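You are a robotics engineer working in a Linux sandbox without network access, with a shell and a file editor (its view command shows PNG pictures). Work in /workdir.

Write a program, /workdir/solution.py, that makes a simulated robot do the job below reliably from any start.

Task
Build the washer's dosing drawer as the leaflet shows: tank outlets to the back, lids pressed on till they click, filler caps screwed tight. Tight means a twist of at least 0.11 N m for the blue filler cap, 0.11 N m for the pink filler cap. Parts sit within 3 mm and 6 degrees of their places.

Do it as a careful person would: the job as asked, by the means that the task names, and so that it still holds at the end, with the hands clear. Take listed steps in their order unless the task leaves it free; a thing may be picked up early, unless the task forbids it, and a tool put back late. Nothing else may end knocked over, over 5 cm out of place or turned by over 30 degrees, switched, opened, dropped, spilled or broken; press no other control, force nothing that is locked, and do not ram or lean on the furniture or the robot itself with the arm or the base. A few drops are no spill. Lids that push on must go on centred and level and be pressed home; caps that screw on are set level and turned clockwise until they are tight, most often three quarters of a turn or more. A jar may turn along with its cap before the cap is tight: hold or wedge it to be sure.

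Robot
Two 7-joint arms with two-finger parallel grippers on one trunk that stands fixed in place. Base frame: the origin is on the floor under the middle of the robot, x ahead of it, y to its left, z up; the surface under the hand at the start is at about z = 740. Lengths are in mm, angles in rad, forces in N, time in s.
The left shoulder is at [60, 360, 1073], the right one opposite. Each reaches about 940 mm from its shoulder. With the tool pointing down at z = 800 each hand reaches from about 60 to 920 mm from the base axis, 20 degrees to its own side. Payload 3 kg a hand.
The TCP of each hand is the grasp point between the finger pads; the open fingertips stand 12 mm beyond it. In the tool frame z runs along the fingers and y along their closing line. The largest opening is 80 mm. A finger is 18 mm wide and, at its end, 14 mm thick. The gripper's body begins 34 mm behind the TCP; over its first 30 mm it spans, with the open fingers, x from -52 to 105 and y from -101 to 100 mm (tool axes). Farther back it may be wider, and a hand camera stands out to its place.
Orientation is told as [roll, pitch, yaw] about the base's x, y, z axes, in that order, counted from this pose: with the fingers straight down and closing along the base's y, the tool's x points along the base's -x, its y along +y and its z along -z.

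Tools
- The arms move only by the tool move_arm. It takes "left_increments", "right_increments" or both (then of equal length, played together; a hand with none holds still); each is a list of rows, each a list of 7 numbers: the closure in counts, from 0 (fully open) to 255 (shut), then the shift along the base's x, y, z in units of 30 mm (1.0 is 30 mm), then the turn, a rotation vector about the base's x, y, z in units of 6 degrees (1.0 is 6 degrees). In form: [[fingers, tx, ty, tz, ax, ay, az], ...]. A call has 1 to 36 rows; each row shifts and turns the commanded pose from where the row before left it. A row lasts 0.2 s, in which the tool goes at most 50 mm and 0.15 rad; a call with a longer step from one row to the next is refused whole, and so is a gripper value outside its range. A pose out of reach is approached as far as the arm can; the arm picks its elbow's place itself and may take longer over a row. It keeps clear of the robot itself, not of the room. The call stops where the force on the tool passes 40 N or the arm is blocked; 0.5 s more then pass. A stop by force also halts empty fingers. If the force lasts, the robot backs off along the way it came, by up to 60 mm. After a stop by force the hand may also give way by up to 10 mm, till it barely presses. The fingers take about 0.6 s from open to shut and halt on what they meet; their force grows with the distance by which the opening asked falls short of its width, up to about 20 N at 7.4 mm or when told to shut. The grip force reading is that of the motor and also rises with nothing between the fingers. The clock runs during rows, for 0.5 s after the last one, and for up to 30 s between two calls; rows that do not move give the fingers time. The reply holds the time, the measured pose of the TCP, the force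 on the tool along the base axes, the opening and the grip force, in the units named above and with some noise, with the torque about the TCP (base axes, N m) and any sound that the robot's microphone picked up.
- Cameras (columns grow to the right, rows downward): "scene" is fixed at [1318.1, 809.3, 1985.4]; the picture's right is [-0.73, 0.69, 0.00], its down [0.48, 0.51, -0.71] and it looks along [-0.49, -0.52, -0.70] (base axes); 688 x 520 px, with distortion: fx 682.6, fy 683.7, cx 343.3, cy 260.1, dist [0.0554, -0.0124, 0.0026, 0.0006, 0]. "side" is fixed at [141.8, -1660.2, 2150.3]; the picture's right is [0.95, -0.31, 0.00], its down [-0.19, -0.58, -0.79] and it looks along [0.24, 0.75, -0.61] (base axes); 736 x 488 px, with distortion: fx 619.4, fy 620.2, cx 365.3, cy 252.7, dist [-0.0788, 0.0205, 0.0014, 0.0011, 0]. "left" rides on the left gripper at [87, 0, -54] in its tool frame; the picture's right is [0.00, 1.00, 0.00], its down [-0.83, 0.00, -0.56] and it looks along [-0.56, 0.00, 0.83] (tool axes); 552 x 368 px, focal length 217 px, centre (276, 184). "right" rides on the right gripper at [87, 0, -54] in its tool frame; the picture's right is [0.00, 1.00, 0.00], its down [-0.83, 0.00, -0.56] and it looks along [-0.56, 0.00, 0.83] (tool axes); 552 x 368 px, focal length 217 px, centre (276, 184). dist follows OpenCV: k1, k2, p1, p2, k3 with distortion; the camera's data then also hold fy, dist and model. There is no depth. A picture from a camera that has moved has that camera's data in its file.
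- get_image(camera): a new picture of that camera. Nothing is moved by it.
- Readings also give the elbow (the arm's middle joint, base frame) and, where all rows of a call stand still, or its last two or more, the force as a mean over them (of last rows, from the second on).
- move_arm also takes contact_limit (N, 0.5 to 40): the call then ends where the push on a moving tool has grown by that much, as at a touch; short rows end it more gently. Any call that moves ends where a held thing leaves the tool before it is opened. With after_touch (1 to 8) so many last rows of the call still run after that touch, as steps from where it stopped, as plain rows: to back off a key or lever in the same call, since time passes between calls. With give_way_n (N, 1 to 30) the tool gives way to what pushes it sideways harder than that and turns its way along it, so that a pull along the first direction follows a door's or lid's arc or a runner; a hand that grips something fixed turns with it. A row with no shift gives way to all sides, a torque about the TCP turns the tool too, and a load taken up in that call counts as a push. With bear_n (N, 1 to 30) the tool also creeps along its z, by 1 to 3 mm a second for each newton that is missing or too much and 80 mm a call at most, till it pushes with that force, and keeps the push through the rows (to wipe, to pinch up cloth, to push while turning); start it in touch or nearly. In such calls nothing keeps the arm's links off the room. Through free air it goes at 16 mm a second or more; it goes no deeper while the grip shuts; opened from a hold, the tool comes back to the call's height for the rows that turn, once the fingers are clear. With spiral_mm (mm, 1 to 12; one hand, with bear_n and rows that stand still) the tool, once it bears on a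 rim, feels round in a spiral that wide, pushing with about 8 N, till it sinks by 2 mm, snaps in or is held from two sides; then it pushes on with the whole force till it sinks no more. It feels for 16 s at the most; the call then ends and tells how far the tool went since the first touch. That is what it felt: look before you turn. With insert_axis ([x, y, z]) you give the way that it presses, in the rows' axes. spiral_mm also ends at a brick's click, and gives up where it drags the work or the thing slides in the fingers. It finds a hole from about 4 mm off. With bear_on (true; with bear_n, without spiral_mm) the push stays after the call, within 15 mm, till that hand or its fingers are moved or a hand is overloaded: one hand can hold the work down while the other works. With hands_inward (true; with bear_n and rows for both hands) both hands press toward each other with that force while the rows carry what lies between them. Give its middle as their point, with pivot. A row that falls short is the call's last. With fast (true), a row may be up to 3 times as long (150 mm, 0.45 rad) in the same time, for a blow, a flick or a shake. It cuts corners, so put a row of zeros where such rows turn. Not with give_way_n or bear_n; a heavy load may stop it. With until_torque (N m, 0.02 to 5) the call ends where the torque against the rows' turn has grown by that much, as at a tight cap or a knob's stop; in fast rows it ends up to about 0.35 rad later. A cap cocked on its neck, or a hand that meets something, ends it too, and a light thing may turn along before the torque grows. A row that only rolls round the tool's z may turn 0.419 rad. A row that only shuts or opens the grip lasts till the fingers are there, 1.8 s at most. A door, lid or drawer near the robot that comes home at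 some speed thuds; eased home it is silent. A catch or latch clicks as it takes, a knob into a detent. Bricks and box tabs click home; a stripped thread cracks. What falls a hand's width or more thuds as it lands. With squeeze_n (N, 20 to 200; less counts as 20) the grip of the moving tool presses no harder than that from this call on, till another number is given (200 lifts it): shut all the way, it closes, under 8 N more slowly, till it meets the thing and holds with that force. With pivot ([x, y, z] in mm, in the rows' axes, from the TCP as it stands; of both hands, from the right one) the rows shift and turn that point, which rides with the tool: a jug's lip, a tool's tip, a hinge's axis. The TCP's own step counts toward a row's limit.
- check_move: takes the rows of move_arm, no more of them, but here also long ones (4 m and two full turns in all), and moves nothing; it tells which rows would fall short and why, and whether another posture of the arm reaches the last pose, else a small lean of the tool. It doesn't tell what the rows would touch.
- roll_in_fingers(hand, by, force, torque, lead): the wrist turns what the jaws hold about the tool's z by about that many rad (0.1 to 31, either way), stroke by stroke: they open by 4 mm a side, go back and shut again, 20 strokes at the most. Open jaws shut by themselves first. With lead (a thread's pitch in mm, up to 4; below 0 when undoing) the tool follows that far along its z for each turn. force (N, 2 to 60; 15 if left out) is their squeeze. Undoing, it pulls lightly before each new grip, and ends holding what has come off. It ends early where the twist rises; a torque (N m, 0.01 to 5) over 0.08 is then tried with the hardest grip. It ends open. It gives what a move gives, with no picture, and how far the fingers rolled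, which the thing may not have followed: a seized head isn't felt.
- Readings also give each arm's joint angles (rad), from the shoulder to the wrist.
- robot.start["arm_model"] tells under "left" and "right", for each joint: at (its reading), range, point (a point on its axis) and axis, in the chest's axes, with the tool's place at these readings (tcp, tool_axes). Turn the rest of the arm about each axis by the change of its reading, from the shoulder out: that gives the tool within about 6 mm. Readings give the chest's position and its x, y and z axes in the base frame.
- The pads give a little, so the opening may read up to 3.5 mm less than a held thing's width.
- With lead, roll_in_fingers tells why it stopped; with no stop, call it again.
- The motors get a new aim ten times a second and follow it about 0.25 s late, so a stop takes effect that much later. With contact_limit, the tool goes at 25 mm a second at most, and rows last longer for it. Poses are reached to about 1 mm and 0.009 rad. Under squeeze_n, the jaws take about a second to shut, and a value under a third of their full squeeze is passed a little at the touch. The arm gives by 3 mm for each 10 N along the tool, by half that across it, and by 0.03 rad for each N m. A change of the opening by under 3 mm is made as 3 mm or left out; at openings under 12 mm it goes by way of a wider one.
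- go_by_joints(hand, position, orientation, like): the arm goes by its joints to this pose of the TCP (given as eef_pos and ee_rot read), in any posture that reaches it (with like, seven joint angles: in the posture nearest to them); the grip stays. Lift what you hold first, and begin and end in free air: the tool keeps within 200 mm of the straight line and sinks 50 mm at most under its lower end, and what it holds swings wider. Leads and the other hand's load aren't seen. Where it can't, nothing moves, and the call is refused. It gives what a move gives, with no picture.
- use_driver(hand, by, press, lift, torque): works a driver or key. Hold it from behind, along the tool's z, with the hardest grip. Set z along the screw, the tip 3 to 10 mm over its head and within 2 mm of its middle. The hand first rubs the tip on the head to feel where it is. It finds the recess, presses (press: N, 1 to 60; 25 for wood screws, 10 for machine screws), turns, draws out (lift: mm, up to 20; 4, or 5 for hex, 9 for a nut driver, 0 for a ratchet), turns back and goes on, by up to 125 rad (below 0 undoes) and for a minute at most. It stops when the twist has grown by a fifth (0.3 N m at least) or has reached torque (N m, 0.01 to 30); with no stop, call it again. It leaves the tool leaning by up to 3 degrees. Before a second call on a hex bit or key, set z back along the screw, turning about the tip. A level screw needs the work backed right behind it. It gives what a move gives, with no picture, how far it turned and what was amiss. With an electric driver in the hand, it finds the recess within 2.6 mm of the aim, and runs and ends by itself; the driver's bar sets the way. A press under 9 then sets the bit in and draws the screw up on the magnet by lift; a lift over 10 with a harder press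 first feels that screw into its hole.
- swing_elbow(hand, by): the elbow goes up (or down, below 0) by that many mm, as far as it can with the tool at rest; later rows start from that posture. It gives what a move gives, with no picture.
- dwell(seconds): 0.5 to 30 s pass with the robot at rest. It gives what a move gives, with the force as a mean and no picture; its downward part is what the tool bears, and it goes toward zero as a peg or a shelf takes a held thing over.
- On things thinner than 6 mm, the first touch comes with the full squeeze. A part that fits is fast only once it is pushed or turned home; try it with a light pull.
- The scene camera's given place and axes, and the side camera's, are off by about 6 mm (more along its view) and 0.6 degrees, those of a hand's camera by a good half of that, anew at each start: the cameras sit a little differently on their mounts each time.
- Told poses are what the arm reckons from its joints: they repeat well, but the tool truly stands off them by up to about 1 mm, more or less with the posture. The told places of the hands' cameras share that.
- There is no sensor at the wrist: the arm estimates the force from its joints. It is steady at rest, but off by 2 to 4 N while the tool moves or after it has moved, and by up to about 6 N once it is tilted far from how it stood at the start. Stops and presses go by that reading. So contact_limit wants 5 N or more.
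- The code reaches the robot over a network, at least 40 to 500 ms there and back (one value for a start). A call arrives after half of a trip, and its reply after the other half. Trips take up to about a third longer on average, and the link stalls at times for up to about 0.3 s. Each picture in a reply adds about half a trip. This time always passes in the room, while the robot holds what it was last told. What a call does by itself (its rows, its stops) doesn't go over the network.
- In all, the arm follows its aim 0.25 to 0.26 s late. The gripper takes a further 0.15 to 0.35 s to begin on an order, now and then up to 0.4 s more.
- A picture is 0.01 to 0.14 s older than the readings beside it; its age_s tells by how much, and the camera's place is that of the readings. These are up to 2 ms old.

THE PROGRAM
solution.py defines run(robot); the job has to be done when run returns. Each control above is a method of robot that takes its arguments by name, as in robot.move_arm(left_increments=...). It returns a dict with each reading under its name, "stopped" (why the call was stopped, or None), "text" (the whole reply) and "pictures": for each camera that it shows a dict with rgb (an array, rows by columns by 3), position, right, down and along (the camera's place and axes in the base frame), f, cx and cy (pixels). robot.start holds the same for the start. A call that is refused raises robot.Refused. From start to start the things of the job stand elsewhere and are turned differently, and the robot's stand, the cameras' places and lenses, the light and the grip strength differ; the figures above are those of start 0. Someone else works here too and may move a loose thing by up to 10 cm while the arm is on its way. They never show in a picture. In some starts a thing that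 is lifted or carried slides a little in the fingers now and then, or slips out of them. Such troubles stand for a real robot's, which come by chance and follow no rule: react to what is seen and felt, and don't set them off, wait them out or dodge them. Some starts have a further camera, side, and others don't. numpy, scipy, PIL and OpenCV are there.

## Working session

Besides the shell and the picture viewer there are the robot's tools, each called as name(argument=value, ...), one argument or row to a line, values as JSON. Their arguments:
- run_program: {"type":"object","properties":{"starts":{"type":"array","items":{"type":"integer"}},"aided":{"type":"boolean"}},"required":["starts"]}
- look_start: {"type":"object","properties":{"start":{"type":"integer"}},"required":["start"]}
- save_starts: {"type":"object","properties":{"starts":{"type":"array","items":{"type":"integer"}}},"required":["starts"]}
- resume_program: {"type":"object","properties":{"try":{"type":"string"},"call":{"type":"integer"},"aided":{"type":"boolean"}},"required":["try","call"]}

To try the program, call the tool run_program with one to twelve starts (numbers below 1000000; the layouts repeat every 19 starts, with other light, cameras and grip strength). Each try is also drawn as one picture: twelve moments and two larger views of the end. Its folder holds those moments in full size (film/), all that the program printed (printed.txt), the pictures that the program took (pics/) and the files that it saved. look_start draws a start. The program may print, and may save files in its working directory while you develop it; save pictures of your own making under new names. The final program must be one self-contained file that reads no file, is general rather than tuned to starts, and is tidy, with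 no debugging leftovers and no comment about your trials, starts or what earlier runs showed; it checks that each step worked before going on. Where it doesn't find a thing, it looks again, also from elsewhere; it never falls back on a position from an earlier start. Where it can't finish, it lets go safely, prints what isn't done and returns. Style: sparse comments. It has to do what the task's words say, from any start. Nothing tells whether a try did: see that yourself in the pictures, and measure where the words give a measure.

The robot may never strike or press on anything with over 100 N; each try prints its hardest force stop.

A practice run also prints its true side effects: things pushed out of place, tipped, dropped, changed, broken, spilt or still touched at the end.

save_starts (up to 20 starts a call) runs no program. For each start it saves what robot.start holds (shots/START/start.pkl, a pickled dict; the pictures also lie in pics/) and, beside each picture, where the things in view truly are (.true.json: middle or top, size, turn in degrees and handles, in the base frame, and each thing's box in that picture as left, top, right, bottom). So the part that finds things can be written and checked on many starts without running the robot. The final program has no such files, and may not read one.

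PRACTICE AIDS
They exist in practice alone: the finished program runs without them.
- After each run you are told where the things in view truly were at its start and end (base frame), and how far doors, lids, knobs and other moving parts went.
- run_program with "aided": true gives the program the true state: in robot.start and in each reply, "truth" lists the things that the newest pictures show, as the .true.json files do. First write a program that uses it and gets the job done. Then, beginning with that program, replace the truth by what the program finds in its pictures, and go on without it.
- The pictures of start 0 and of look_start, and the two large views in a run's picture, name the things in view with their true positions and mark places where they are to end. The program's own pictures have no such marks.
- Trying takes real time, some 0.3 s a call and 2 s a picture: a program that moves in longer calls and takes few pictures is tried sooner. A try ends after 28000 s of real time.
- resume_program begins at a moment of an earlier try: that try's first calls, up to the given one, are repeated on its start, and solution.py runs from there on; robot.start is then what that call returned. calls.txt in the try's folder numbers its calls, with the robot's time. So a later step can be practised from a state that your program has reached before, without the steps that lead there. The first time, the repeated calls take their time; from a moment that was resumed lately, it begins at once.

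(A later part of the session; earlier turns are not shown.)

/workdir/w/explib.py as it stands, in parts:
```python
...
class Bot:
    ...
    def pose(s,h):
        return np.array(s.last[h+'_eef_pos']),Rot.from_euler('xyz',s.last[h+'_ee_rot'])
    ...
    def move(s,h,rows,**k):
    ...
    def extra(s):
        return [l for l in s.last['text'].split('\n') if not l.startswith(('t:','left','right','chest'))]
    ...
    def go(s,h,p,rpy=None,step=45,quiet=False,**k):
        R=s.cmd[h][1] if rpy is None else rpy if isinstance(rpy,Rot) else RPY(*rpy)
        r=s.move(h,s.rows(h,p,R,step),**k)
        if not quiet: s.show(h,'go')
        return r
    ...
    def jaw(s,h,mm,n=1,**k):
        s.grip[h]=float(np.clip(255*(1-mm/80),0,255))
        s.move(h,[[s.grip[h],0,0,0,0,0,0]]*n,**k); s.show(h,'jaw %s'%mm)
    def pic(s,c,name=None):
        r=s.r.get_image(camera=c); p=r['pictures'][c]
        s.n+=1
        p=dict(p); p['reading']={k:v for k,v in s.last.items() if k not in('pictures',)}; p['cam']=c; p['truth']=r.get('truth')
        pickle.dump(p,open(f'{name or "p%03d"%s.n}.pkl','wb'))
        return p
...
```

resume_program(
  try="014_start0",
  call=203,
  aided=true,
)

```text
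start 0: the program ran to its end; ended at 354 s after 12 calls; force stops 0; side effects: none; picture: runs/015_start0/film.png
truly, at the start (base frame, mm): drawer tub middle [644.0, -12.0, 758.0], turned 37.0 degrees; blue tank middle [573.0, 196.0, 774.0], turned -92.0 degrees; filter tube middle [518.0, 364.0, 768.0], turned -92.0 degrees; level float middle [575.0, 358.0, 752.0], turned -92.0 degrees; pink tank middle [579.0, -232.0, 774.0], turned -92.0 degrees; filter tube middle [513.0, -395.0, 768.0], turned -92.0 degrees; level float middle [570.0, -393.0, 752.0], turned -92.0 degrees; gel flap middle [697.0, -254.0, 768.0], turned -92.0 degrees; drawer front middle [700.0, 270.0, 779.0], turned -92.0 degrees; blue tank lid middle [568.0, 282.0, 755.0], turned -92.0 degrees; blue filler cap middle [638.0, 356.0, 751.0], turned -92.0 degrees; pink tank lid middle [632.0, -335.0, 755.0], turned 89.0 degrees; pink filler cap middle [633.0, -396.0, 751.0], turned -92.0 degrees; softener parts tray middle [611.0, -311.0, 748.0], turned -92.0 degrees; detergent parts tray middle [610.0, 273.0, 746.0], turned -92.0 degrees
truly, at the end (base frame, mm): drawer tub middle [664.0, -60.0, 758.0], turned -179.0 degrees; blue tank middle [573.0, 196.0, 774.0], turned -92.0 degrees; filter tube middle [518.0, 364.0, 768.0], turned -92.0 degrees; level float middle [575.0, 358.0, 752.0], turned -92.0 degrees; pink tank middle [603.0, -73.0, 774.0], turned -180.0 degrees; gel flap middle [663.0, -46.0, 768.0], turned -179.0 degrees; drawer front middle [700.0, 270.0, 779.0], turned -92.0 degrees; blue tank lid middle [568.0, 282.0, 755.0], turned -92.0 degrees; blue filler cap middle [638.0, 356.0, 751.0], turned -92.0 degrees; pink tank lid middle [603.0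, -66.0, 812.0], turned 0.0 degrees; pink filler cap middle [603.0, -66.0, 821.0], turned 178.0 degrees; detergent parts tray middle [610.0, 273.0, 746.0], turned -92.0 degrees; softener parts tray middle [589.0, -373.0, 748.0], turned -97.0 degrees; drawer leaflet middle [965.0, -5.0, 873.0], turned -77.0 degrees
0, 758.0], 158.0), ('pink filler cap', [602.0, -70.0, 821.0], 157.0)]
roll 0.15   -0 r [599.6 -70.7 828.1] err [-1.6  1.2 -1.2] [  0.18   0.37 -40.4 ] F [-1.0, -0.3, 2.6] T [-0.03, -0.17, 0.21] o 48.0 0.1 t 295.0 ['fingers rolled: 0.157', 'strokes: 2', 'stopped: the twist at the wrist rose to the torque asked for']
['fingers rolled: 0.157', 'strokes: 2', 'stopped: the twist at the wrist rose to the torque asked for']
['stopped', 'text', 't', 'left_eef_pos', 'left_ee_rot', 'left_contact_force', 'left_mean force', 'left_wrist_torque', 'left_opening', 'left_gripper_force', 'left_joint angles', 'left_elbow', 'right_eef_pos', 'right_ee_rot', 'right_contact_force', 'right_mean force', 'right_wrist_torque', 'right_opening', 'right_gripper_force', 'right_joint angles', 'right_elbow', 'chest position', 'chest axes', 'fingers rolled', 'strokes', 'truth', 'pictures']
[('drawer tub', [657.0, -100.0, 758.0], 146.0), ('pink filler cap', [603.0, -71.0, 821.0], 145.0)]
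roll 0.25   16 r [599.9 -69.5 827.9] err [-1.3  2.4 -1.4] [  0.97   0.38 -24.13] F [-0.1, 0.5, 2.1] T [-0.19, -0.03, 0.12] o 48.0 0.0 t 325.1 ['fingers rolled: 6.004', 'strokes: 4']
['fingers rolled: 6.004', 'strokes: 4']
['stopped', 'text', 't', 'left_eef_pos', 'left_ee_rot', 'left_contact_force', 'left_mean force', 'left_wrist_torque', 'left_opening', 'left_gripper_force', 'left_joint angles', 'left_elbow', 'right_eef_pos', 'right_ee_rot', 'right_contact_force', 'right_mean force', 'right_wrist_torque', 'right_opening', 'right_gripper_force', 'right_joint angles', 'right_elbow', 'chest position', 'chest axes', 'fingers rolled', 'strokes', 'truth', 'pictures']
[('drawer tub', [664.0, -79.0, 758.0], 164.0), ('pink filler cap', [604.0, -69.0, 821.0], 162.0)]
roll 0.5   32 r [600.3 -68.4 829. ] err [-0.9  3.5 -0.3] [ 1.27  0.78 -8.08] F [-0.1, -1.3, 2.7] T [0.06, 0.04, 0.23] o 48.0 0.1 t 354.1 ['fingers rolled: 6.004', 'strokes: 4']
['fingers rolled: 6.004', 'strokes: 4']
['stopped', 'text', 't', 'left_eef_pos', 'left_ee_rot', 'left_contact_force', 'left_mean force', 'left_wrist_torque', 'left_opening', 'left_gripper_force', 'left_joint angles', 'left_elbow', 'right_eef_pos', 'right_ee_rot', 'right_contact_force', 'right_mean force', 'right_wrist_torque', 'right_opening', 'right_gripper_force', 'right_joint angles', 'right_elbow', 'chest position', 'chest axes', 'fingers rolled', 'strokes', 'truth', 'pictures']
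[('drawer tub', [664.0, -60.0, 758.0], -179.0), ('pink filler cap', [603.0, -66.0, 821.0], 178.0)]
```

```bash
cd /workdir; grep -v "^\['stopped', 'text'" runs/015_start0/printed.txt | cut -c1-500 | head -30
```

```text
jaw 42 r [601.  -71.8 827.1] err [-0.2  0.1 -1.2] [0. 0. 0.] F [0.1, 0.0, 3.1] T [0.06, -0.07, 0.23] o 42.1 0.0 t 250.4 
roll 0.15   14 r [599.5 -70.7 828.1] err [-1.7  1.2 -1.2] [ -0.03   0.44 -26.19] F [-0.7, -0.2, 2.1] T [-0.14, -0.13, 0.13] o 48.4 0.1 t 282.1 ['fingers rolled: 1.78', 'strokes: 4', 'stopped: the twist at the wrist rose to the torque asked for']
['fingers rolled: 1.78', 'strokes: 4', 'stopped: the twist at the wrist rose to the torque asked for']
[('drawer tub', [661.0, -88.0, 758.0], 158.0), ('pink filler cap', [602.0, -70.0, 821.0], 157.0)]
roll 0.15   -0 r [599.6 -70.7 828.1] err [-1.6  1.2 -1.2] [  0.18   0.37 -40.4 ] F [-1.0, -0.3, 2.6] T [-0.03, -0.17, 0.21] o 48.0 0.1 t 295.0 ['fingers rolled: 0.157', 'strokes: 2', 'stopped: the twist at the wrist rose to the torque asked for']
['fingers rolled: 0.157', 'strokes: 2', 'stopped: the twist at the wrist rose to the torque asked for']
[('drawer tub', [657.0, -100.0, 758.0], 146.0), ('pink filler cap', [603.0, -71.0, 821.0], 145.0)]
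roll 0.25   16 r [599.9 -69.5 827.9] err [-1.3  2.4 -1.4] [  0.97   0.38 -24.13] F [-0.1, 0.5, 2.1] T [-0.19, -0.03, 0.12] o 48.0 0.0 t 325.1 ['fingers rolled: 6.004', 'strokes: 4']
['fingers rolled: 6.004', 'strokes: 4']
[('drawer tub', [664.0, -79.0, 758.0], 164.0), ('pink filler cap', [604.0, -69.0, 821.0], 162.0)]
roll 0.5   32 r [600.3 -68.4 829. ] err [-0.9  3.5 -0.3] [ 1.27  0.78 -8.08] F [-0.1, -1.3, 2.7] T [0.06, 0.04, 0.23] o 48.0 0.1 t 354.1 ['fingers rolled: 6.004', 'strokes: 4']
['fingers rolled: 6.004', 'strokes: 4']
[('drawer tub', [664.0, -60.0, 758.0], -179.0), ('pink filler cap', [603.0, -66.0, 821.0], 178.0)]
```

```bash
cd /workdir; cat w/explib.py > solution.py; cat >> solution.py <<'E'
def run(robot):
    b=Bot(robot); h='right'
    b.last=robot.dwell(seconds=.5)
    b.cmd[h]=b.pose(h); b.jaw(h,42)
    p=b.pose(h)[0]+[0,0,1]; b.cmd[h]=b.pose(h)
    b.go(h,p,(0,0,60),quiet=True); b.jaw(h,0)
    for i in range(22):
        b.move(h,[[255,0,0,0,0,0,-(1.2 if i<3 else .5)]]+[[255,0,0,0,0,0,0]]*2,bear_n=20,bear_on=True); r=b.last
        p=b.pic(h)
        print('%5.1f'%np.degrees(r[h+'_ee_rot'][2]),r[h+'_eef_pos'][2],r[h+'_contact_force'],r[h+'_wrist_torque'][2],[t['yaw'] for t in p['truth'] if t['name'] in('pink filler cap','drawer tub','pink tank')],[e[:60] for e in b.extra()])
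E
```

```text
(no output)
```

resume_program(
  try="014_start0",
  call=203,
  aided=true,
)

```text
start 0: the program ran to its end; ended at 291 s after 48 calls; force stops 0; side effects: dd lid1 is still touched; dd cap1 is still touched; picture: runs/016_start0/film.png
truly, at the start (base frame, mm): drawer tub middle [644.0, -12.0, 758.0], turned 37.0 degrees; blue tank middle [573.0, 196.0, 774.0], turned -92.0 degrees; filter tube middle [518.0, 364.0, 768.0], turned -92.0 degrees; level float middle [575.0, 358.0, 752.0], turned -92.0 degrees; pink tank middle [579.0, -232.0, 774.0], turned -92.0 degrees; filter tube middle [513.0, -395.0, 768.0], turned -92.0 degrees; level float middle [570.0, -393.0, 752.0], turned -92.0 degrees; gel flap middle [697.0, -254.0, 768.0], turned -92.0 degrees; drawer front middle [700.0, 270.0, 779.0], turned -92.0 degrees; blue tank lid middle [568.0, 282.0, 755.0], turned -92.0 degrees; blue filler cap middle [638.0, 356.0, 751.0], turned -92.0 degrees; pink tank lid middle [632.0, -335.0, 755.0], turned 89.0 degrees; pink filler cap middle [633.0, -396.0, 751.0], turned -92.0 degrees; softener parts tray middle [611.0, -311.0, 748.0], turned -92.0 degrees; detergent parts tray middle [610.0, 273.0, 746.0], turned -92.0 degrees
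truly, at the end (base frame, mm): drawer tub middle [640.0, -22.0, 758.0], turned -132.0 degrees; blue tank middle [573.0, 196.0, 774.0], turned -92.0 degrees; filter tube middle [518.0, 364.0, 768.0], turned -92.0 degrees; level float middle [575.0, 358.0, 752.0], turned -92.0 degrees; pink tank middle [609.0, -76.0, 774.0], turned -133.0 degrees; gel flap middle [631.0, -13.0, 768.0], turned -132.0 degrees; drawer front middle [700.0, 270.0, 779.0], turned -92.0 degrees; blue tank lid middle [568.0, 282.0, 755.0], turned -92.0 degrees; blue filler cap middle [638.0, 356.0, 751.0], turned -92.0 degrees; pink tank lid middle [604.0, -71.0, 812.0], turned 47.0 degrees; pink filler cap middle [604.0, -71.0, 821.0], turned -135.0 degrees; softener parts tray middle [611.0, -311.0, 748.0], turned -92.0 degrees; detergent parts tray middle [610.0, 273.0, 746.0], turned -92.0 degrees; drawer leaflet middle [965.0, -5.0, 873.0], turned -77.0 degrees
jaw 42 r [601.  -71.8 827.1] err [-0.2  0.1 -1.2] [0. 0. 0.] F [0.1, 0.0, 3.1] T [0.06, -0.07, 0.23] o 42.1 0.0 t 250.4 
jaw 0 r [600.9 -71.2 829.1] err [-0.1  0.6  1. ] [ 0.1   0.4  -0.13] F [-1.1, -0.9, 2.0] T [0.01, -0.04, 0.08] o 31.2 19.6 t 256.3 
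 53.0 828.7 [-4.9, -1.7, 20.4] 0.23 [-90.0, -91.0, -69.0] []
 46.1 828.6 [-5.6, -1.1, 19.8] 0.26 [-90.0, -91.0, -76.0] []
 38.8 828.5 [-5.4, -1.8, 18.8] 0.28 [-90.0, -91.0, -83.0] []
 35.7 828.3 [-4.0, -3.7, 19.2] 0.21 [-90.0, -91.0, -86.0] []
 32.6 828.2 [-1.9, -1.6, 18.6] 0.36 [-90.0, -91.0, -89.0] []
 29.7 828.1 [-2.8, -2.2, 18.8] 0.35 [-91.0, -91.0, -92.0] []
 26.7 826.9 [-2.0, -1.7, 19.1] 0.34 [-91.0, -91.0, -93.0] []
 23.9 826.2 [-2.1, -2.6, 21.1] 0.58 [-91.0, -92.0, -94.0] []
 21.2 826.2 [-1.6, -1.6, 20.7] 0.78 [-94.0, -94.0, -97.0] []
 18.0 826.0 [-2.2, -1.3, 19.9] 0.67 [-97.0, -98.0, -100.0] []
 15.0 826.0 [1.3, -0.8, 19.2] 0.48 [-100.0, -101.0, -103.0] []
 12.3 826.0 [0.5, 0.1, 20.5] 0.43 [-103.0, -103.0, -105.0] []
  9.3 826.0 [0.0, -2.3, 19.5] 0.46 [-105.0, -106.0, -108.0] []
  6.1 826.1 [2.1, -2.2, 19.7] 0.71 [-109.0, -109.0, -112.0] []
  3.2 826.2 [0.1, -0.8, 19.2] 0.5 [-112.0, -112.0, -114.0] []
  0.3 826.1 [-0.6, -2.4, 20.8] 0.46 [-114.0, -115.0, -117.0] []
 -3.0 826.2 [1.5, -0.4, 18.7] 0.68 [-118.0, -118.0, -121.0] []
 -6.2 826.2 [1.4, -0.8, 20.6] 0.49 [-121.0, -121.0, -124.0] []
 -9.3 826.2 [1.4, -1.7, 19.9] 0.34 [-124.0, -124.0, -127.0] []
-12.2 826.2 [1.7, -1.0, 19.6] 0.49 [-127.0, -127.0, -130.0] []
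-15.0 826.2 [-0.8, -2.2, 20.8] 0.61 [-130.0, -130.0, -132.0] []
-17.6 826.2 [-0.9, -1.4, 18.8] 0.73 [-132.0, -133.0, -135.0] []
```

```bash
cd /workdir; ls; ls w; cat w/explib.py; cat w/geo.py; cat w/mont.py
```

```text
pics
runs
shots
solution.py
start0
w
a.png
b.png
explib.py
geo.py
geofit.pkl
geofit.py
mont.py
scenes.png
show.txt
vis0.py
import numpy as np, cv2, pickle
from scipy.spatial.transform import Rotation as Rot
R0=np.diag([-1.,1,-1])
np.set_printoptions(suppress=True,precision=2,linewidth=200)
def RPY(*a): return Rot.from_euler('xyz',a,degrees=True)
class Bot:
    def __init__(s,robot):
        s.r=robot; s.last=robot.start; s.grip={'left':0,'right':0}; s.n=0
        s.cmd={h:s.pose(h) for h in s.grip}
    def pose(s,h):
        return np.array(s.last[h+'_eef_pos']),Rot.from_euler('xyz',s.last[h+'_ee_rot'])
    def rows(s,h,p,R,step=45,ang=0.14):
        a,B=s.cmd[h]
        d=np.array(p,float)-a; w=(R*B.inv()).as_rotvec()
        n=int(max(1,np.ceil(np.linalg.norm(d)/step),np.ceil(np.linalg.norm(w)/ang)))
        return [[s.grip[h],*(d/n/30),*(np.degrees(w)/n/6)] for _ in range(n)]
    def move(s,h,rows,**k):
        for i in range(0,len(rows),36):
            rr=np.array(rows[i:i+36],float)
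            s.last=s.r.move_arm(**{h+'_increments':rr.tolist()},**k)
            if s.last['stopped']:
                s.cmd[h]=s.pose(h); break
            p,R=s.cmd[h]
            for r in rr: p=p+r[1:4]*30; R=Rot.from_rotvec(np.radians(r[4:]*6))*R
            s.cmd[h]=p,R
        return s.last
    def extra(s):
        return [l for l in s.last['text'].split('\n') if not l.startswith(('t:','left','right','chest'))]
    def show(s,h,tag=''):
        r=s.last; p,R=s.pose(h)
        print(tag,h[0],p,'err',p-s.cmd[h][0],np.degrees((R*s.cmd[h][1].inv()).as_rotvec()),'F',r[h+'_contact_force'],'T',r[h+'_wrist_torque'],'o',r[h+'_opening'],r[h+'_gripper_force'],'t',r['t'],[e[:170] for e in s.extra()] or '')
    def go(s,h,p,rpy=None,step=45,quiet=False,**k):
        R=s.cmd[h][1] if rpy is None else rpy if isinstance(rpy,Rot) else RPY(*rpy)
        r=s.move(h,s.rows(h,p,R,step),**k)
        if not quiet: s.show(h,'go')
        return r
    def by(s,h,d,**k): return s.go(h,s.cmd[h][0]+np.array(d,float),**k)
    def jaw(s,h,mm,n=1,**k):
        s.grip[h]=float(np.clip(255*(1-mm/80),0,255))
        s.move(h,[[s.grip[h],0,0,0,0,0,0]]*n,**k); s.show(h,'jaw %s'%mm)
    def pic(s,c,name=None):
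        r=s.r.get_image(camera=c); p=r['pictures'][c]
        s.n+=1
        p=dict(p); p['reading']={k:v for k,v in s.last.items() if k not in('pictures',)}; p['cam']=c; p['truth']=r.get('truth')
        pickle.dump(p,open(f'{name or "p%03d"%s.n}.pkl','wb'))
        return p
    def off(s,h,p):
        P,R=s.pose(h); M=R.as_matrix()@R0
        print('   cam in tool',M.T@(p['position']-P),(M.T@p['along'])*100,(M.T@p['right'])*100)
def look(b,h,target,dist,rpy,name):
    R=RPY(*rpy)
    M=R.as_matrix()@R0
    cam=M@np.array([87,0,-54.])
    d=M@np.array([-.56+.83*0.15,0,.83+.56*0.15]); d/=np.linalg.norm(d)
    b.go(h,np.array(target)-d*dist-cam,R,quiet=True); return b.pic(h,name)
import numpy as np, pickle, json, cv2
def ray(p,u,v):
    d=np.array(p['along'])+np.array(p['right'])*(u-p['cx'])/p['f']+np.array(p['down'])*(v-p['cy'])/p.get('fy',p['f'])
    return np.array(p['position'],float),d/np.linalg.norm(d)
def onz(p,u,v,z):
    o,d=ray(p,u,v); return o+d*(z-o[2])/d[2]
def tri(rays):
    A=np.zeros((3,3));b=np.zeros(3)
    for o,d in rays:
        M=np.eye(3)-np.outer(d,d);A+=M;b+=M@o
    return np.linalg.solve(A,b)
def proj(p,X):
    X=np.asarray(X,float)-np.array(p['position'])
    z=X@np.array(p['along'])
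    return np.stack([p['cx']+p['f']*(X@np.array(p['right']))/z,p['cy']+p.get('fy',p['f'])*(X@np.array(p['down']))/z],-1)
def rect_view(p,c,yaw,z,xr,yr,s=4,grid=10):
    xs=np.arange(xr[0],xr[1],1/s); ys=np.arange(yr[1],yr[0],-1/s)
    X,Y=np.meshgrid(xs,ys); a=np.radians(yaw)
    W=np.stack([c[0]+X*np.cos(a)-Y*np.sin(a),c[1]+X*np.sin(a)+Y*np.cos(a),0*X+z],-1)
    uv=proj(p,W).astype(np.float32)-0.5
    im=cv2.remap(p['rgb'],uv[...,0],uv[...,1],cv2.INTER_CUBIC)
    for g in range(int(np.ceil(xr[0]/grid))*grid,xr[1],grid):
        u=int((g-xr[0])*s); cv2.line(im,(u,0),(u,8),(255,0,0),1)
        if g%(2*grid)==0: cv2.putText(im,str(g),(u-10,20),0,0.4,(255,0,0),1)
        for h in range(int(np.ceil(yr[0]/grid))*grid,yr[1],grid):
            cv2.circle(im,(u,int((yr[1]-h)*s)),1,(0,255,0),-1)
    for h in range(int(np.ceil(yr[0]/grid))*grid,yr[1],grid):
        v=int((yr[1]-h)*s); cv2.line(im,(0,v),(8,v),(255,0,0),1)
        if h%(2*grid)==0: cv2.putText(im,str(h),(10,v+4),0,0.4,(255,0,0),1)
    return im
def L(f): return pickle.load(open(f,'rb'))
import cv2,glob,numpy as np,pickle,sys
def load(f):
    if f.endswith('.pkl'): return pickle.load(open(f,'rb'))['rgb']
    return cv2.imread(f)[...,::-1]
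def mont(fs,cols=2,crop=None,s=2.0,out='w/a.png',label=True):
    ims=[]
    for f in fs:
        i=load(f) if isinstance(f,str) else f
        if crop: i=i[crop[1]:crop[3],crop[0]:crop[2]]
        i=cv2.resize(np.ascontiguousarray(i),None,fx=s,fy=s,interpolation=cv2.INTER_CUBIC if s>1 else cv2.INTER_AREA)
        if isinstance(f,str) and label: cv2.putText(i,f.split('/')[-1],(4,14),0,0.5,(255,255,0),1)
        ims.append(i)
    H=max(i.shape[0] for i in ims);W=max(i.shape[1] for i in ims)
    ims=[np.pad(i,((0,H-i.shape[0]),(0,W-i.shape[1]),(0,0))) for i in ims]
    while len(ims)%cols: ims.append(ims[0]*0)
    cv2.imwrite(out,np.vstack([np.hstack(ims[i:i+cols]) for i in range(0,len(ims),cols)])[...,::-1])
```

```bash
cd /workdir; cat w/vis0.py; cat w/geofit.py; cat w/show.txt | head -50
```

```text
import numpy as np, cv2, pickle
from scipy.spatial.transform import Rotation as Rot
np.set_printoptions(suppress=True,precision=2,linewidth=200)
def frame(p=(0,0,0),yaw=0.0,R=None):
    T=np.eye(4); T[:3,3]=p
    T[:3,:3]=Rot.from_rotvec([0,0,yaw]).as_matrix() if R is None else R
    return T
def twist(x): return frame(x[:3],R=Rot.from_rotvec(x[3:]).as_matrix())
def apply(T,P): return P@T[:3,:3].T+T[:3,3]
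inv=np.linalg.inv
class Shape:
    def __init__(s,boxes=(),drums=(),marks=(),like=None,gap=2.5):
        s.boxes=np.array(boxes,float).reshape(-1,3,2); s.boxes.sort(axis=2)
        s.drums=np.array(drums,float).reshape(-1,6)
        lines=[]
        for b in s.boxes:
            for a in range(3):
                u,v=(a+1)%3,(a+2)%3
                for i in b[u]:
                    for j in b[v]:
                        e=np.zeros((2,3)); e[:,a]=b[a]; e[:,u]=i; e[:,v]=j; lines.append(e)
        nb=len(lines)
        for x0,x1,y0,y1,z in marks:
            c=np.array([[x0,y0,z],[x1,y0,z],[x1,y1,z],[x0,y1,z]],float)
            lines+=[c[[i,(i+1)%4]] for i in range(4)]
        rings=[(x,y,q,z) for x,y,r,z0,z1,hole in s.drums for q in (r,hole) if q>0 for z in (z0,z1)]
        s.counts=like.counts if like else [max(1,int(np.linalg.norm(e[1]-e[0])/gap)) for e in lines]+[max(12,int(6.3*r[2]/gap*1.5)) for r in rings]
        P,T,B=[],[],[]
        for i,(e,n) in enumerate(zip(lines,s.counts)):
            d=e[1]-e[0]; P.append(e[0]+np.outer((np.arange(n)+.5)/n,d)); T.append(np.tile(d/np.linalg.norm(d),(n,1))); B+=[i<nb]*n
        for (x,y,r,z),n in zip(rings,s.counts[len(lines):]):
            a=np.arange(n)*2*np.pi/n
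            P.append(np.c_[x+r*np.cos(a),y+r*np.sin(a),z+0*a]); T.append(np.c_[-np.sin(a),np.cos(a),0*a]); B+=[False]*n
        P,T,B=np.vstack(P),np.vstack(T),np.array(B)
        if like: s.keep=like.keep
        else:
            u,v=np.roll(T,1,1),np.roll(T,2,1)
            n=sum(s.inside(P+.2*(i*u+j*v)).astype(int) for i in(-1,1) for j in(-1,1))
            s.keep=~B|(n%2==1)
        s.P,s.T=P[s.keep],T[s.keep]
    def inside(s,P):
        return ((P[:,None]>s.boxes[:,:,0])&(P[:,None]<s.boxes[:,:,1])).all(2).any(1)
    def edges(s,eye):
        P,T=[s.P],[s.T]
        for x,y,r,z0,z1,_ in s.drums:
            d=eye[:2]-(x,y); a=np.arctan2(d[1],d[0]); w=np.arccos(min(1,r/np.linalg.norm(d)))
            z=z0+(z1-z0)*(np.arange(8)+.5)/8
            for q in (a-w,a+w):
                P.append(np.c_[x+r*np.cos(q)+0*z,y+r*np.sin(q)+0*z,z]); T.append(np.tile([0,0,1.],(8,1)))
        return np.vstack(P),np.vstack(T)
    def hides(s,P,eye,shrink=.15):
        D=eye-P; D=np.where(np.abs(D)<1e-9,1e-9,D); hit=np.zeros(len(P),bool)
        if len(s.boxes):
            a=(s.boxes[:,:,0]+shrink-P[:,None])/D[:,None]; b=(s.boxes[:,:,1]-shrink-P[:,None])/D[:,None]
            t0=np.minimum(a,b).max(2).clip(0); t1=np.maximum(a,b).min(2).clip(None,1)
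            hit|=(t0<t1).any(1)
        for x,y,r,z0,z1,hole in s.drums:
            a=(z0+shrink-P[:,2])/D[:,2]; b=(z1-shrink-P[:,2])/D[:,2]
            t0=np.minimum(a,b).clip(0); t1=np.maximum(a,b).clip(None,1)
            Q=P[:,:2]-(x,y); E=D[:,:2]
            tm=np.clip(-(Q*E).sum(1)/(E*E).sum(1),t0,t1)
            rad=lambda t:np.linalg.norm(Q+E*t[:,None],axis=1)
            hit|=(t0<t1)&(rad(tm)<r-shrink)&(np.maximum(rad(t0),rad(t1))>(hole+shrink if hole>0 else -1))
        return hit
class View:
    def __init__(s,p):
        U,_,V=np.linalg.svd(np.column_stack([p['right'],p['down'],p['along']]))
        s.told=frame(p['position'],R=U@V); s.pose=s.told
        s.f=p['f']; s.c=np.array([p['cx'],p['cy']])-.5; s.rgb=p['rgb']; s.p=p
        im=s.rgb.astype(np.float32)
        s.gx=cv2.Sobel(im,-1,1,0)/8; s.gy=cv2.Sobel(im,-1,0,1)/8
        s.free=np.ones(im.shape[:2],bool); s.free[235:]=False
    def pix(s,C): return C[:,:2]/C[:,2:]*s.f+s.c
    def seen(s,shape,T,others=()):
        M=inv(s.pose)@T; eye=inv(M)[:3,3]
        P,D=shape.edges(eye); C=apply(M,P); uv=s.pix(C)
        ok=(C[:,2]>20)&(uv>3).all(1)&(uv[:,0]<s.free.shape[1]-4)&(uv[:,1]<s.free.shape[0]-4)
        i=np.flatnonzero(ok); q=uv[i].astype(int); i=i[s.free[q[:,1],q[:,0]]]
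        i=i[~shape.hides(P[i],eye)]
        for o,To in others:
            N=inv(To); i=i[~o.hides(apply(N@T,P[i]),apply(N,s.pose[:3,3]),-1)]
        t=s.pix(apply(M,P[i]+.1*D[i]))-uv[i]; l=np.linalg.norm(t,axis=1)
        k=l>.1*.3*s.f/C[i,2]; i=i[k]; t=t[k]/l[k,None]
        return i,uv[i],np.c_[-t[:,1],t[:,0]]
    def search(s,uv,n,reach):
        d=np.arange(-reach-.5,reach+.6,.5,dtype=np.float32)
        X=(uv[:,None]+d[None,:,None]*n[:,None]).astype(np.float32)
        gx=cv2.remap(s.gx,X,None,cv2.INTER_CUBIC); gy=cv2.remap(s.gy,X,None,cv2.INTER_CUBIC)
        g=np.linalg.norm(gx*n[:,0,None,None]+gy*n[:,1,None,None],axis=2)
        g=np.maximum(g-.5*np.linalg.norm(gy*n[:,0,None,None]-gx*n[:,1,None,None],axis=2),0)
        a,b,c=g[:,:-2],g[:,1:-1],g[:,2:]
        peak=(b>=a)&(b>c)
        return d[1:-1]+.25*(c-a)/np.maximum(2*b-a-c,1e-6),np.where(peak,b*b/(b*b+64),0)
    def draw(s,items,k=3):
        im=cv2.resize(s.rgb,None,fx=k,fy=k,interpolation=cv2.INTER_CUBIC)
        for sh,T in items:
            i,uv,n=s.seen(sh,T,[o for o in items if o[1] is not T])
            for u in (uv+.5)*k-.5: cv2.circle(im,(int(round(u[0])),int(round(u[1]))),1,(0,255,0),-1)
        return im
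import sys,glob,json,os; sys.path.insert(0,'w')
from vis0 import *; from mont import mont
from scipy.optimize import least_squares
def both(*b): return [q for x in b for q in (x,(-x[0],-x[1])+tuple(x[2:]))]
def tub(g,like=None):
    W,D,H,t=92,g['D'],36,g['t']; F=g['floor']
    return Shape([(-W,W,-D,D,0,F),(-W+t,W-t,-D,-D+t,F,H),(-g['n0'],g['n0'],D-t,D,F,H)]+both((W-t,W,-D,D,F,H),(g['d0'],g['d1'],-D+t,D-t,F,H),(g['n1'],W-t,D-t,D,F,H),
      (g['rx'],g['d0'],g['r0'],g['r1'],F,g['rh']),(g['rx'],g['d0'],g['r2'],g['r3'],F,g['rh']),
      (g['s0'],g['s1'],g['sy1'],-D,0,g['sh']),(g['s2'],g['s3'],g['sy1'],-D,0,g['sh']),(g['s0'],g['s3'],g['sy0'],g['sy1'],0,g['sh'])),
      [(0,g['py'],g['pr'],F,g['ph'],g['pi'])],both((g['l0'],g['l1'],-g['ly'],g['ly'],F+.1)),like)
def tank(g,like=None):
    W,D,H,t,F=g['W'],g['D'],g['H'],g['t'],g['floor']
    return Shape([(-W,W,-D,D,0,F),(-W+t,W-t,-D,-D+t,F,H),(-W+t,W-t,D-t,D,F,H)]+both((W-t,W,-D,D,F,H)),[(0,g['ry'],g['rr'],F,g['rh'],0),(0,g['sy'],g['sr'],F,g['sh'],g['si'])],(),like)
def lid(g,like=None): return Shape([(-g['W'],g['W'],-g['D'],g['D'],g['z0'],g['z1'])],[(0,0,g['r'],g['z1'],g['h'],g['ri'])],(),like)
def drum(g,like=None): return Shape((),[(0,0,g['r'],0,g['h'],g.get('ri',0))],(),like)
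def flap(g,like=None): return Shape([(-g['W'],g['W'],-g['D'],g['D'],0,g['H'])],(),(),like)
def front(g,like=None):
    W,D,H=g['W'],g['D'],g['H']
    return Shape([(-W,W,-D,D,0,H),(-g['hx'],g['hx'],g['hy'],-D,g['h0'],g['h1'])]+both((g['k0'],g['k1'],D,g['ky1'],g['kz1'],g['kz2']),(g['k0'],g['k1'],g['ky0'],g['ky1'],g['kz0'],g['kz1'])),(),(),like)
G=dict(tub=dict(D=69,t=3,floor=3,n0=53,n1=69,d0=30,d1=33,rx=24,r0=-26,r1=-23,r2=-15,r3=-12,rh=31,s0=44,s1=47.5,s2=62.5,s3=66,sy0=-81,sy1=-78,sh=33,py=44,pr=8,ph=20,pi=4,l0=38,l1=84,ly=59),
 tank=dict(W=27,D=65,H=60,t=2.5,floor=3,ry=-32,rr=3,rh=52,sy=36,sr=12,sh=23,si=9),lid=dict(W=27,D=65,z0=1,z1=13,r=12.5,h=23,ri=9),
 cap=dict(r=15.5,h=14),float=dict(r=12.8,h=16,ri=4.5),tube=dict(r=8,h=48),flap=dict(W=29.5,D=3,H=48),
 front=dict(W=98,D=7,H=70,hx=45,hy=-17,h0=0,h1=12,k0=49,k1=61,ky0=12,ky1=19,kz0=14,kz1=38,kz2=46))
MK=dict(tub=tub,tank=tank,lid=lid,cap=drum,float=drum,tube=drum,flap=flap,front=front)
def put(c,yaw,dy=0): return frame(c,np.radians(yaw))@frame((0,dy,0))
I=[('tub',put((644,-12,740),37,6.5)),('tank',put((579,-232,744),-92,-7.5)),('tank',put((573,196,744),-92,-7.5)),('lid',put((632,-335,744),89)),('lid',put((568,282,744),-92)),
 ('cap',put((633,-396,744),0)),('cap',put((638,356,744),0)),('float',put((570,-393,744),0)),('float',put((575,358,744),0)),('tube',put((513,-395,744),0)),('tube',put((518,364,744),0)),('flap',put((697,-254,744),-92)),('front',put((700,270,744),-92,-1))]
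fs=sorted(glob.glob(sys.argv[1]+'/*.pkl')); V=[View(pickle.load(open(f,'rb'))) for f in fs]
mount={'left':np.eye(4),'right':np.eye(4)}; own=[np.eye(4) for v in V]
if os.path.exists('w/geofit.pkl'): G0,I,mount,own=pickle.load(open('w/geofit.pkl','rb')); [G[k].update({a:b for a,b in G0[k].items() if a in G[k]}) for k in G]
def setposes():
    for v,o in zip(V,own): v.pose=v.told@mount[v.p['cam']]@o
def matches(reach,S):
    out=[]
    for vi,v in enumerate(V):
        for k,(n,T) in enumerate(I):
            if np.linalg.norm(T[:3,3]-v.pose[:3,3])>270: continue
            i,uv,nn=v.seen(S[n],T,[(S[m],U) for m,U in I if U is not T and np.linalg.norm(U[:3,3]-T[:3,3])<200])
            if len(i)<10: continue
            d,w=v.search(uv,nn,reach); sc=w/(1+(d/(reach/2))**2); j=sc.argmax(1); r=np.arange(len(i)); ok=sc[r,j]>.05
            out.append((vi,k,i[ok],(uv+nn*d[r,j,None])[ok],nn[ok],w[r,j][ok]))
    return out
def resid(m,sh,T,pose):
    vi,k,i,q,n,w=m; M=inv(pose)@T
    return ((V[vi].pix(apply(M,sh.edges(inv(M)[:3,3])[0][i]))-q)*n).sum(1)
def step(reach,geo,per):
    setposes(); S={n:MK[n](G[n]) for n in G}; ms=matches(reach,S)
    idx={}; 
    def ix(k): return idx.setdefault(k,len(idx))
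    Sd={(n,a):MK[n]({**G[n],a:G[n][a]+.01},S[n]) for n in G for a in G[n]} if geo else {}
    rows=[]; E=np.diag([.01]*3+[1e-4]*3)
    for m in ms:
        vi,k=m[:2]; n,T=I[k]; v=V[vi]; r=resid(m,S[n],T,v.pose); J=[];c=[]
        for a in range(6):
            j=(resid(m,S[n],T,v.pose@twist(E[a]))-r)/.01; J.append(j); c.append(ix(('m',v.p['cam'],a)))
            if per: J.append(j); c.append(ix(('o',vi,a)))
        for a in (0,1,5): J.append((resid(m,S[n],T@twist(E[a]),v.pose)-r)/.01); c.append(ix(('i',k,a)))
        if geo:
            for a in G[n]: J.append((resid(m,Sd[n,a],T,v.pose)-r)/.01); c.append(ix(('g',n,a)))
        rows.append((r,np.array(J).T,np.array(c),m[5]))
    x=np.zeros(len(idx))
    for it in range(6):
        A=np.eye(len(idx))*.5;b=np.zeros(len(idx))
        for key,i in idx.items():
            if key[0]=='o':
                cur=np.r_[own[key[1]][:3,3],Rot.from_matrix(own[key[1]][:3,:3]).as_rotvec()*100][key[2]]; A[i,i]+=30; b[i]-=30*cur
        for r,J,c,w in rows:
            e=r+J@x[c]; ww=w/(1+(e/(reach/5))**2); A[np.ix_(c,c)]+=J.T@(J*ww[:,None]); b[c]-=J.T@(ww*r)
        x=np.linalg.solve(A,b)
    sc=np.array([1,1,1,.01,.01,.01]); get=lambda *k:np.array([x[idx[k+(a,)]] if k+(a,) in idx else 0 for a in range(6)])*sc
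    for h in mount: mount[h]=mount[h]@twist(get('m',h))
    for i in range(len(V)): own[i]=own[i]@twist(get('o',i))
    for k in range(len(I)): I[k]=(I[k][0],I[k][1]@twist(get('i',k)))
    for key,i in idx.items():
        if key[0]=='g': G[key[1]][key[2]]+=x[i]
    print(reach,'med',np.median(np.abs(np.concatenate([r+J@x[c] for r,J,c,w in rows]))).round(3),[np.r_[m[:3,3],np.degrees(Rot.from_matrix(m[:3,:3]).as_rotvec())] for m in mount.values()],flush=True)
if __name__=='__main__':
    exec(sys.argv[2])
    setposes(); pickle.dump((G,I,mount,own),open('w/geofit.pkl','wb'))
for n in G: print(n,{a:round(float(b),2) for a,b in G[n].items()})
for n,T in I: print(n,T[:3,3],np.degrees(np.arctan2(T[1,0],T[0,0])).round(2))
O=np.array([np.r_[o[:3,3],np.degrees(Rot.from_matrix(o[:3,:3]).as_rotvec())] for o in own]); print('own std',O.std(0))
setposes(); S={n:MK[n](G[n]) for n in G}; it=[(S[n],T) for n,T in I]
def shw(names,cols=3):
    mont([V[[os.path.basename(f)[:-4] for f in fs].index(n)].draw(it,2)[:480,230:870] for n in names],cols,None,1,'w/a.png')
```

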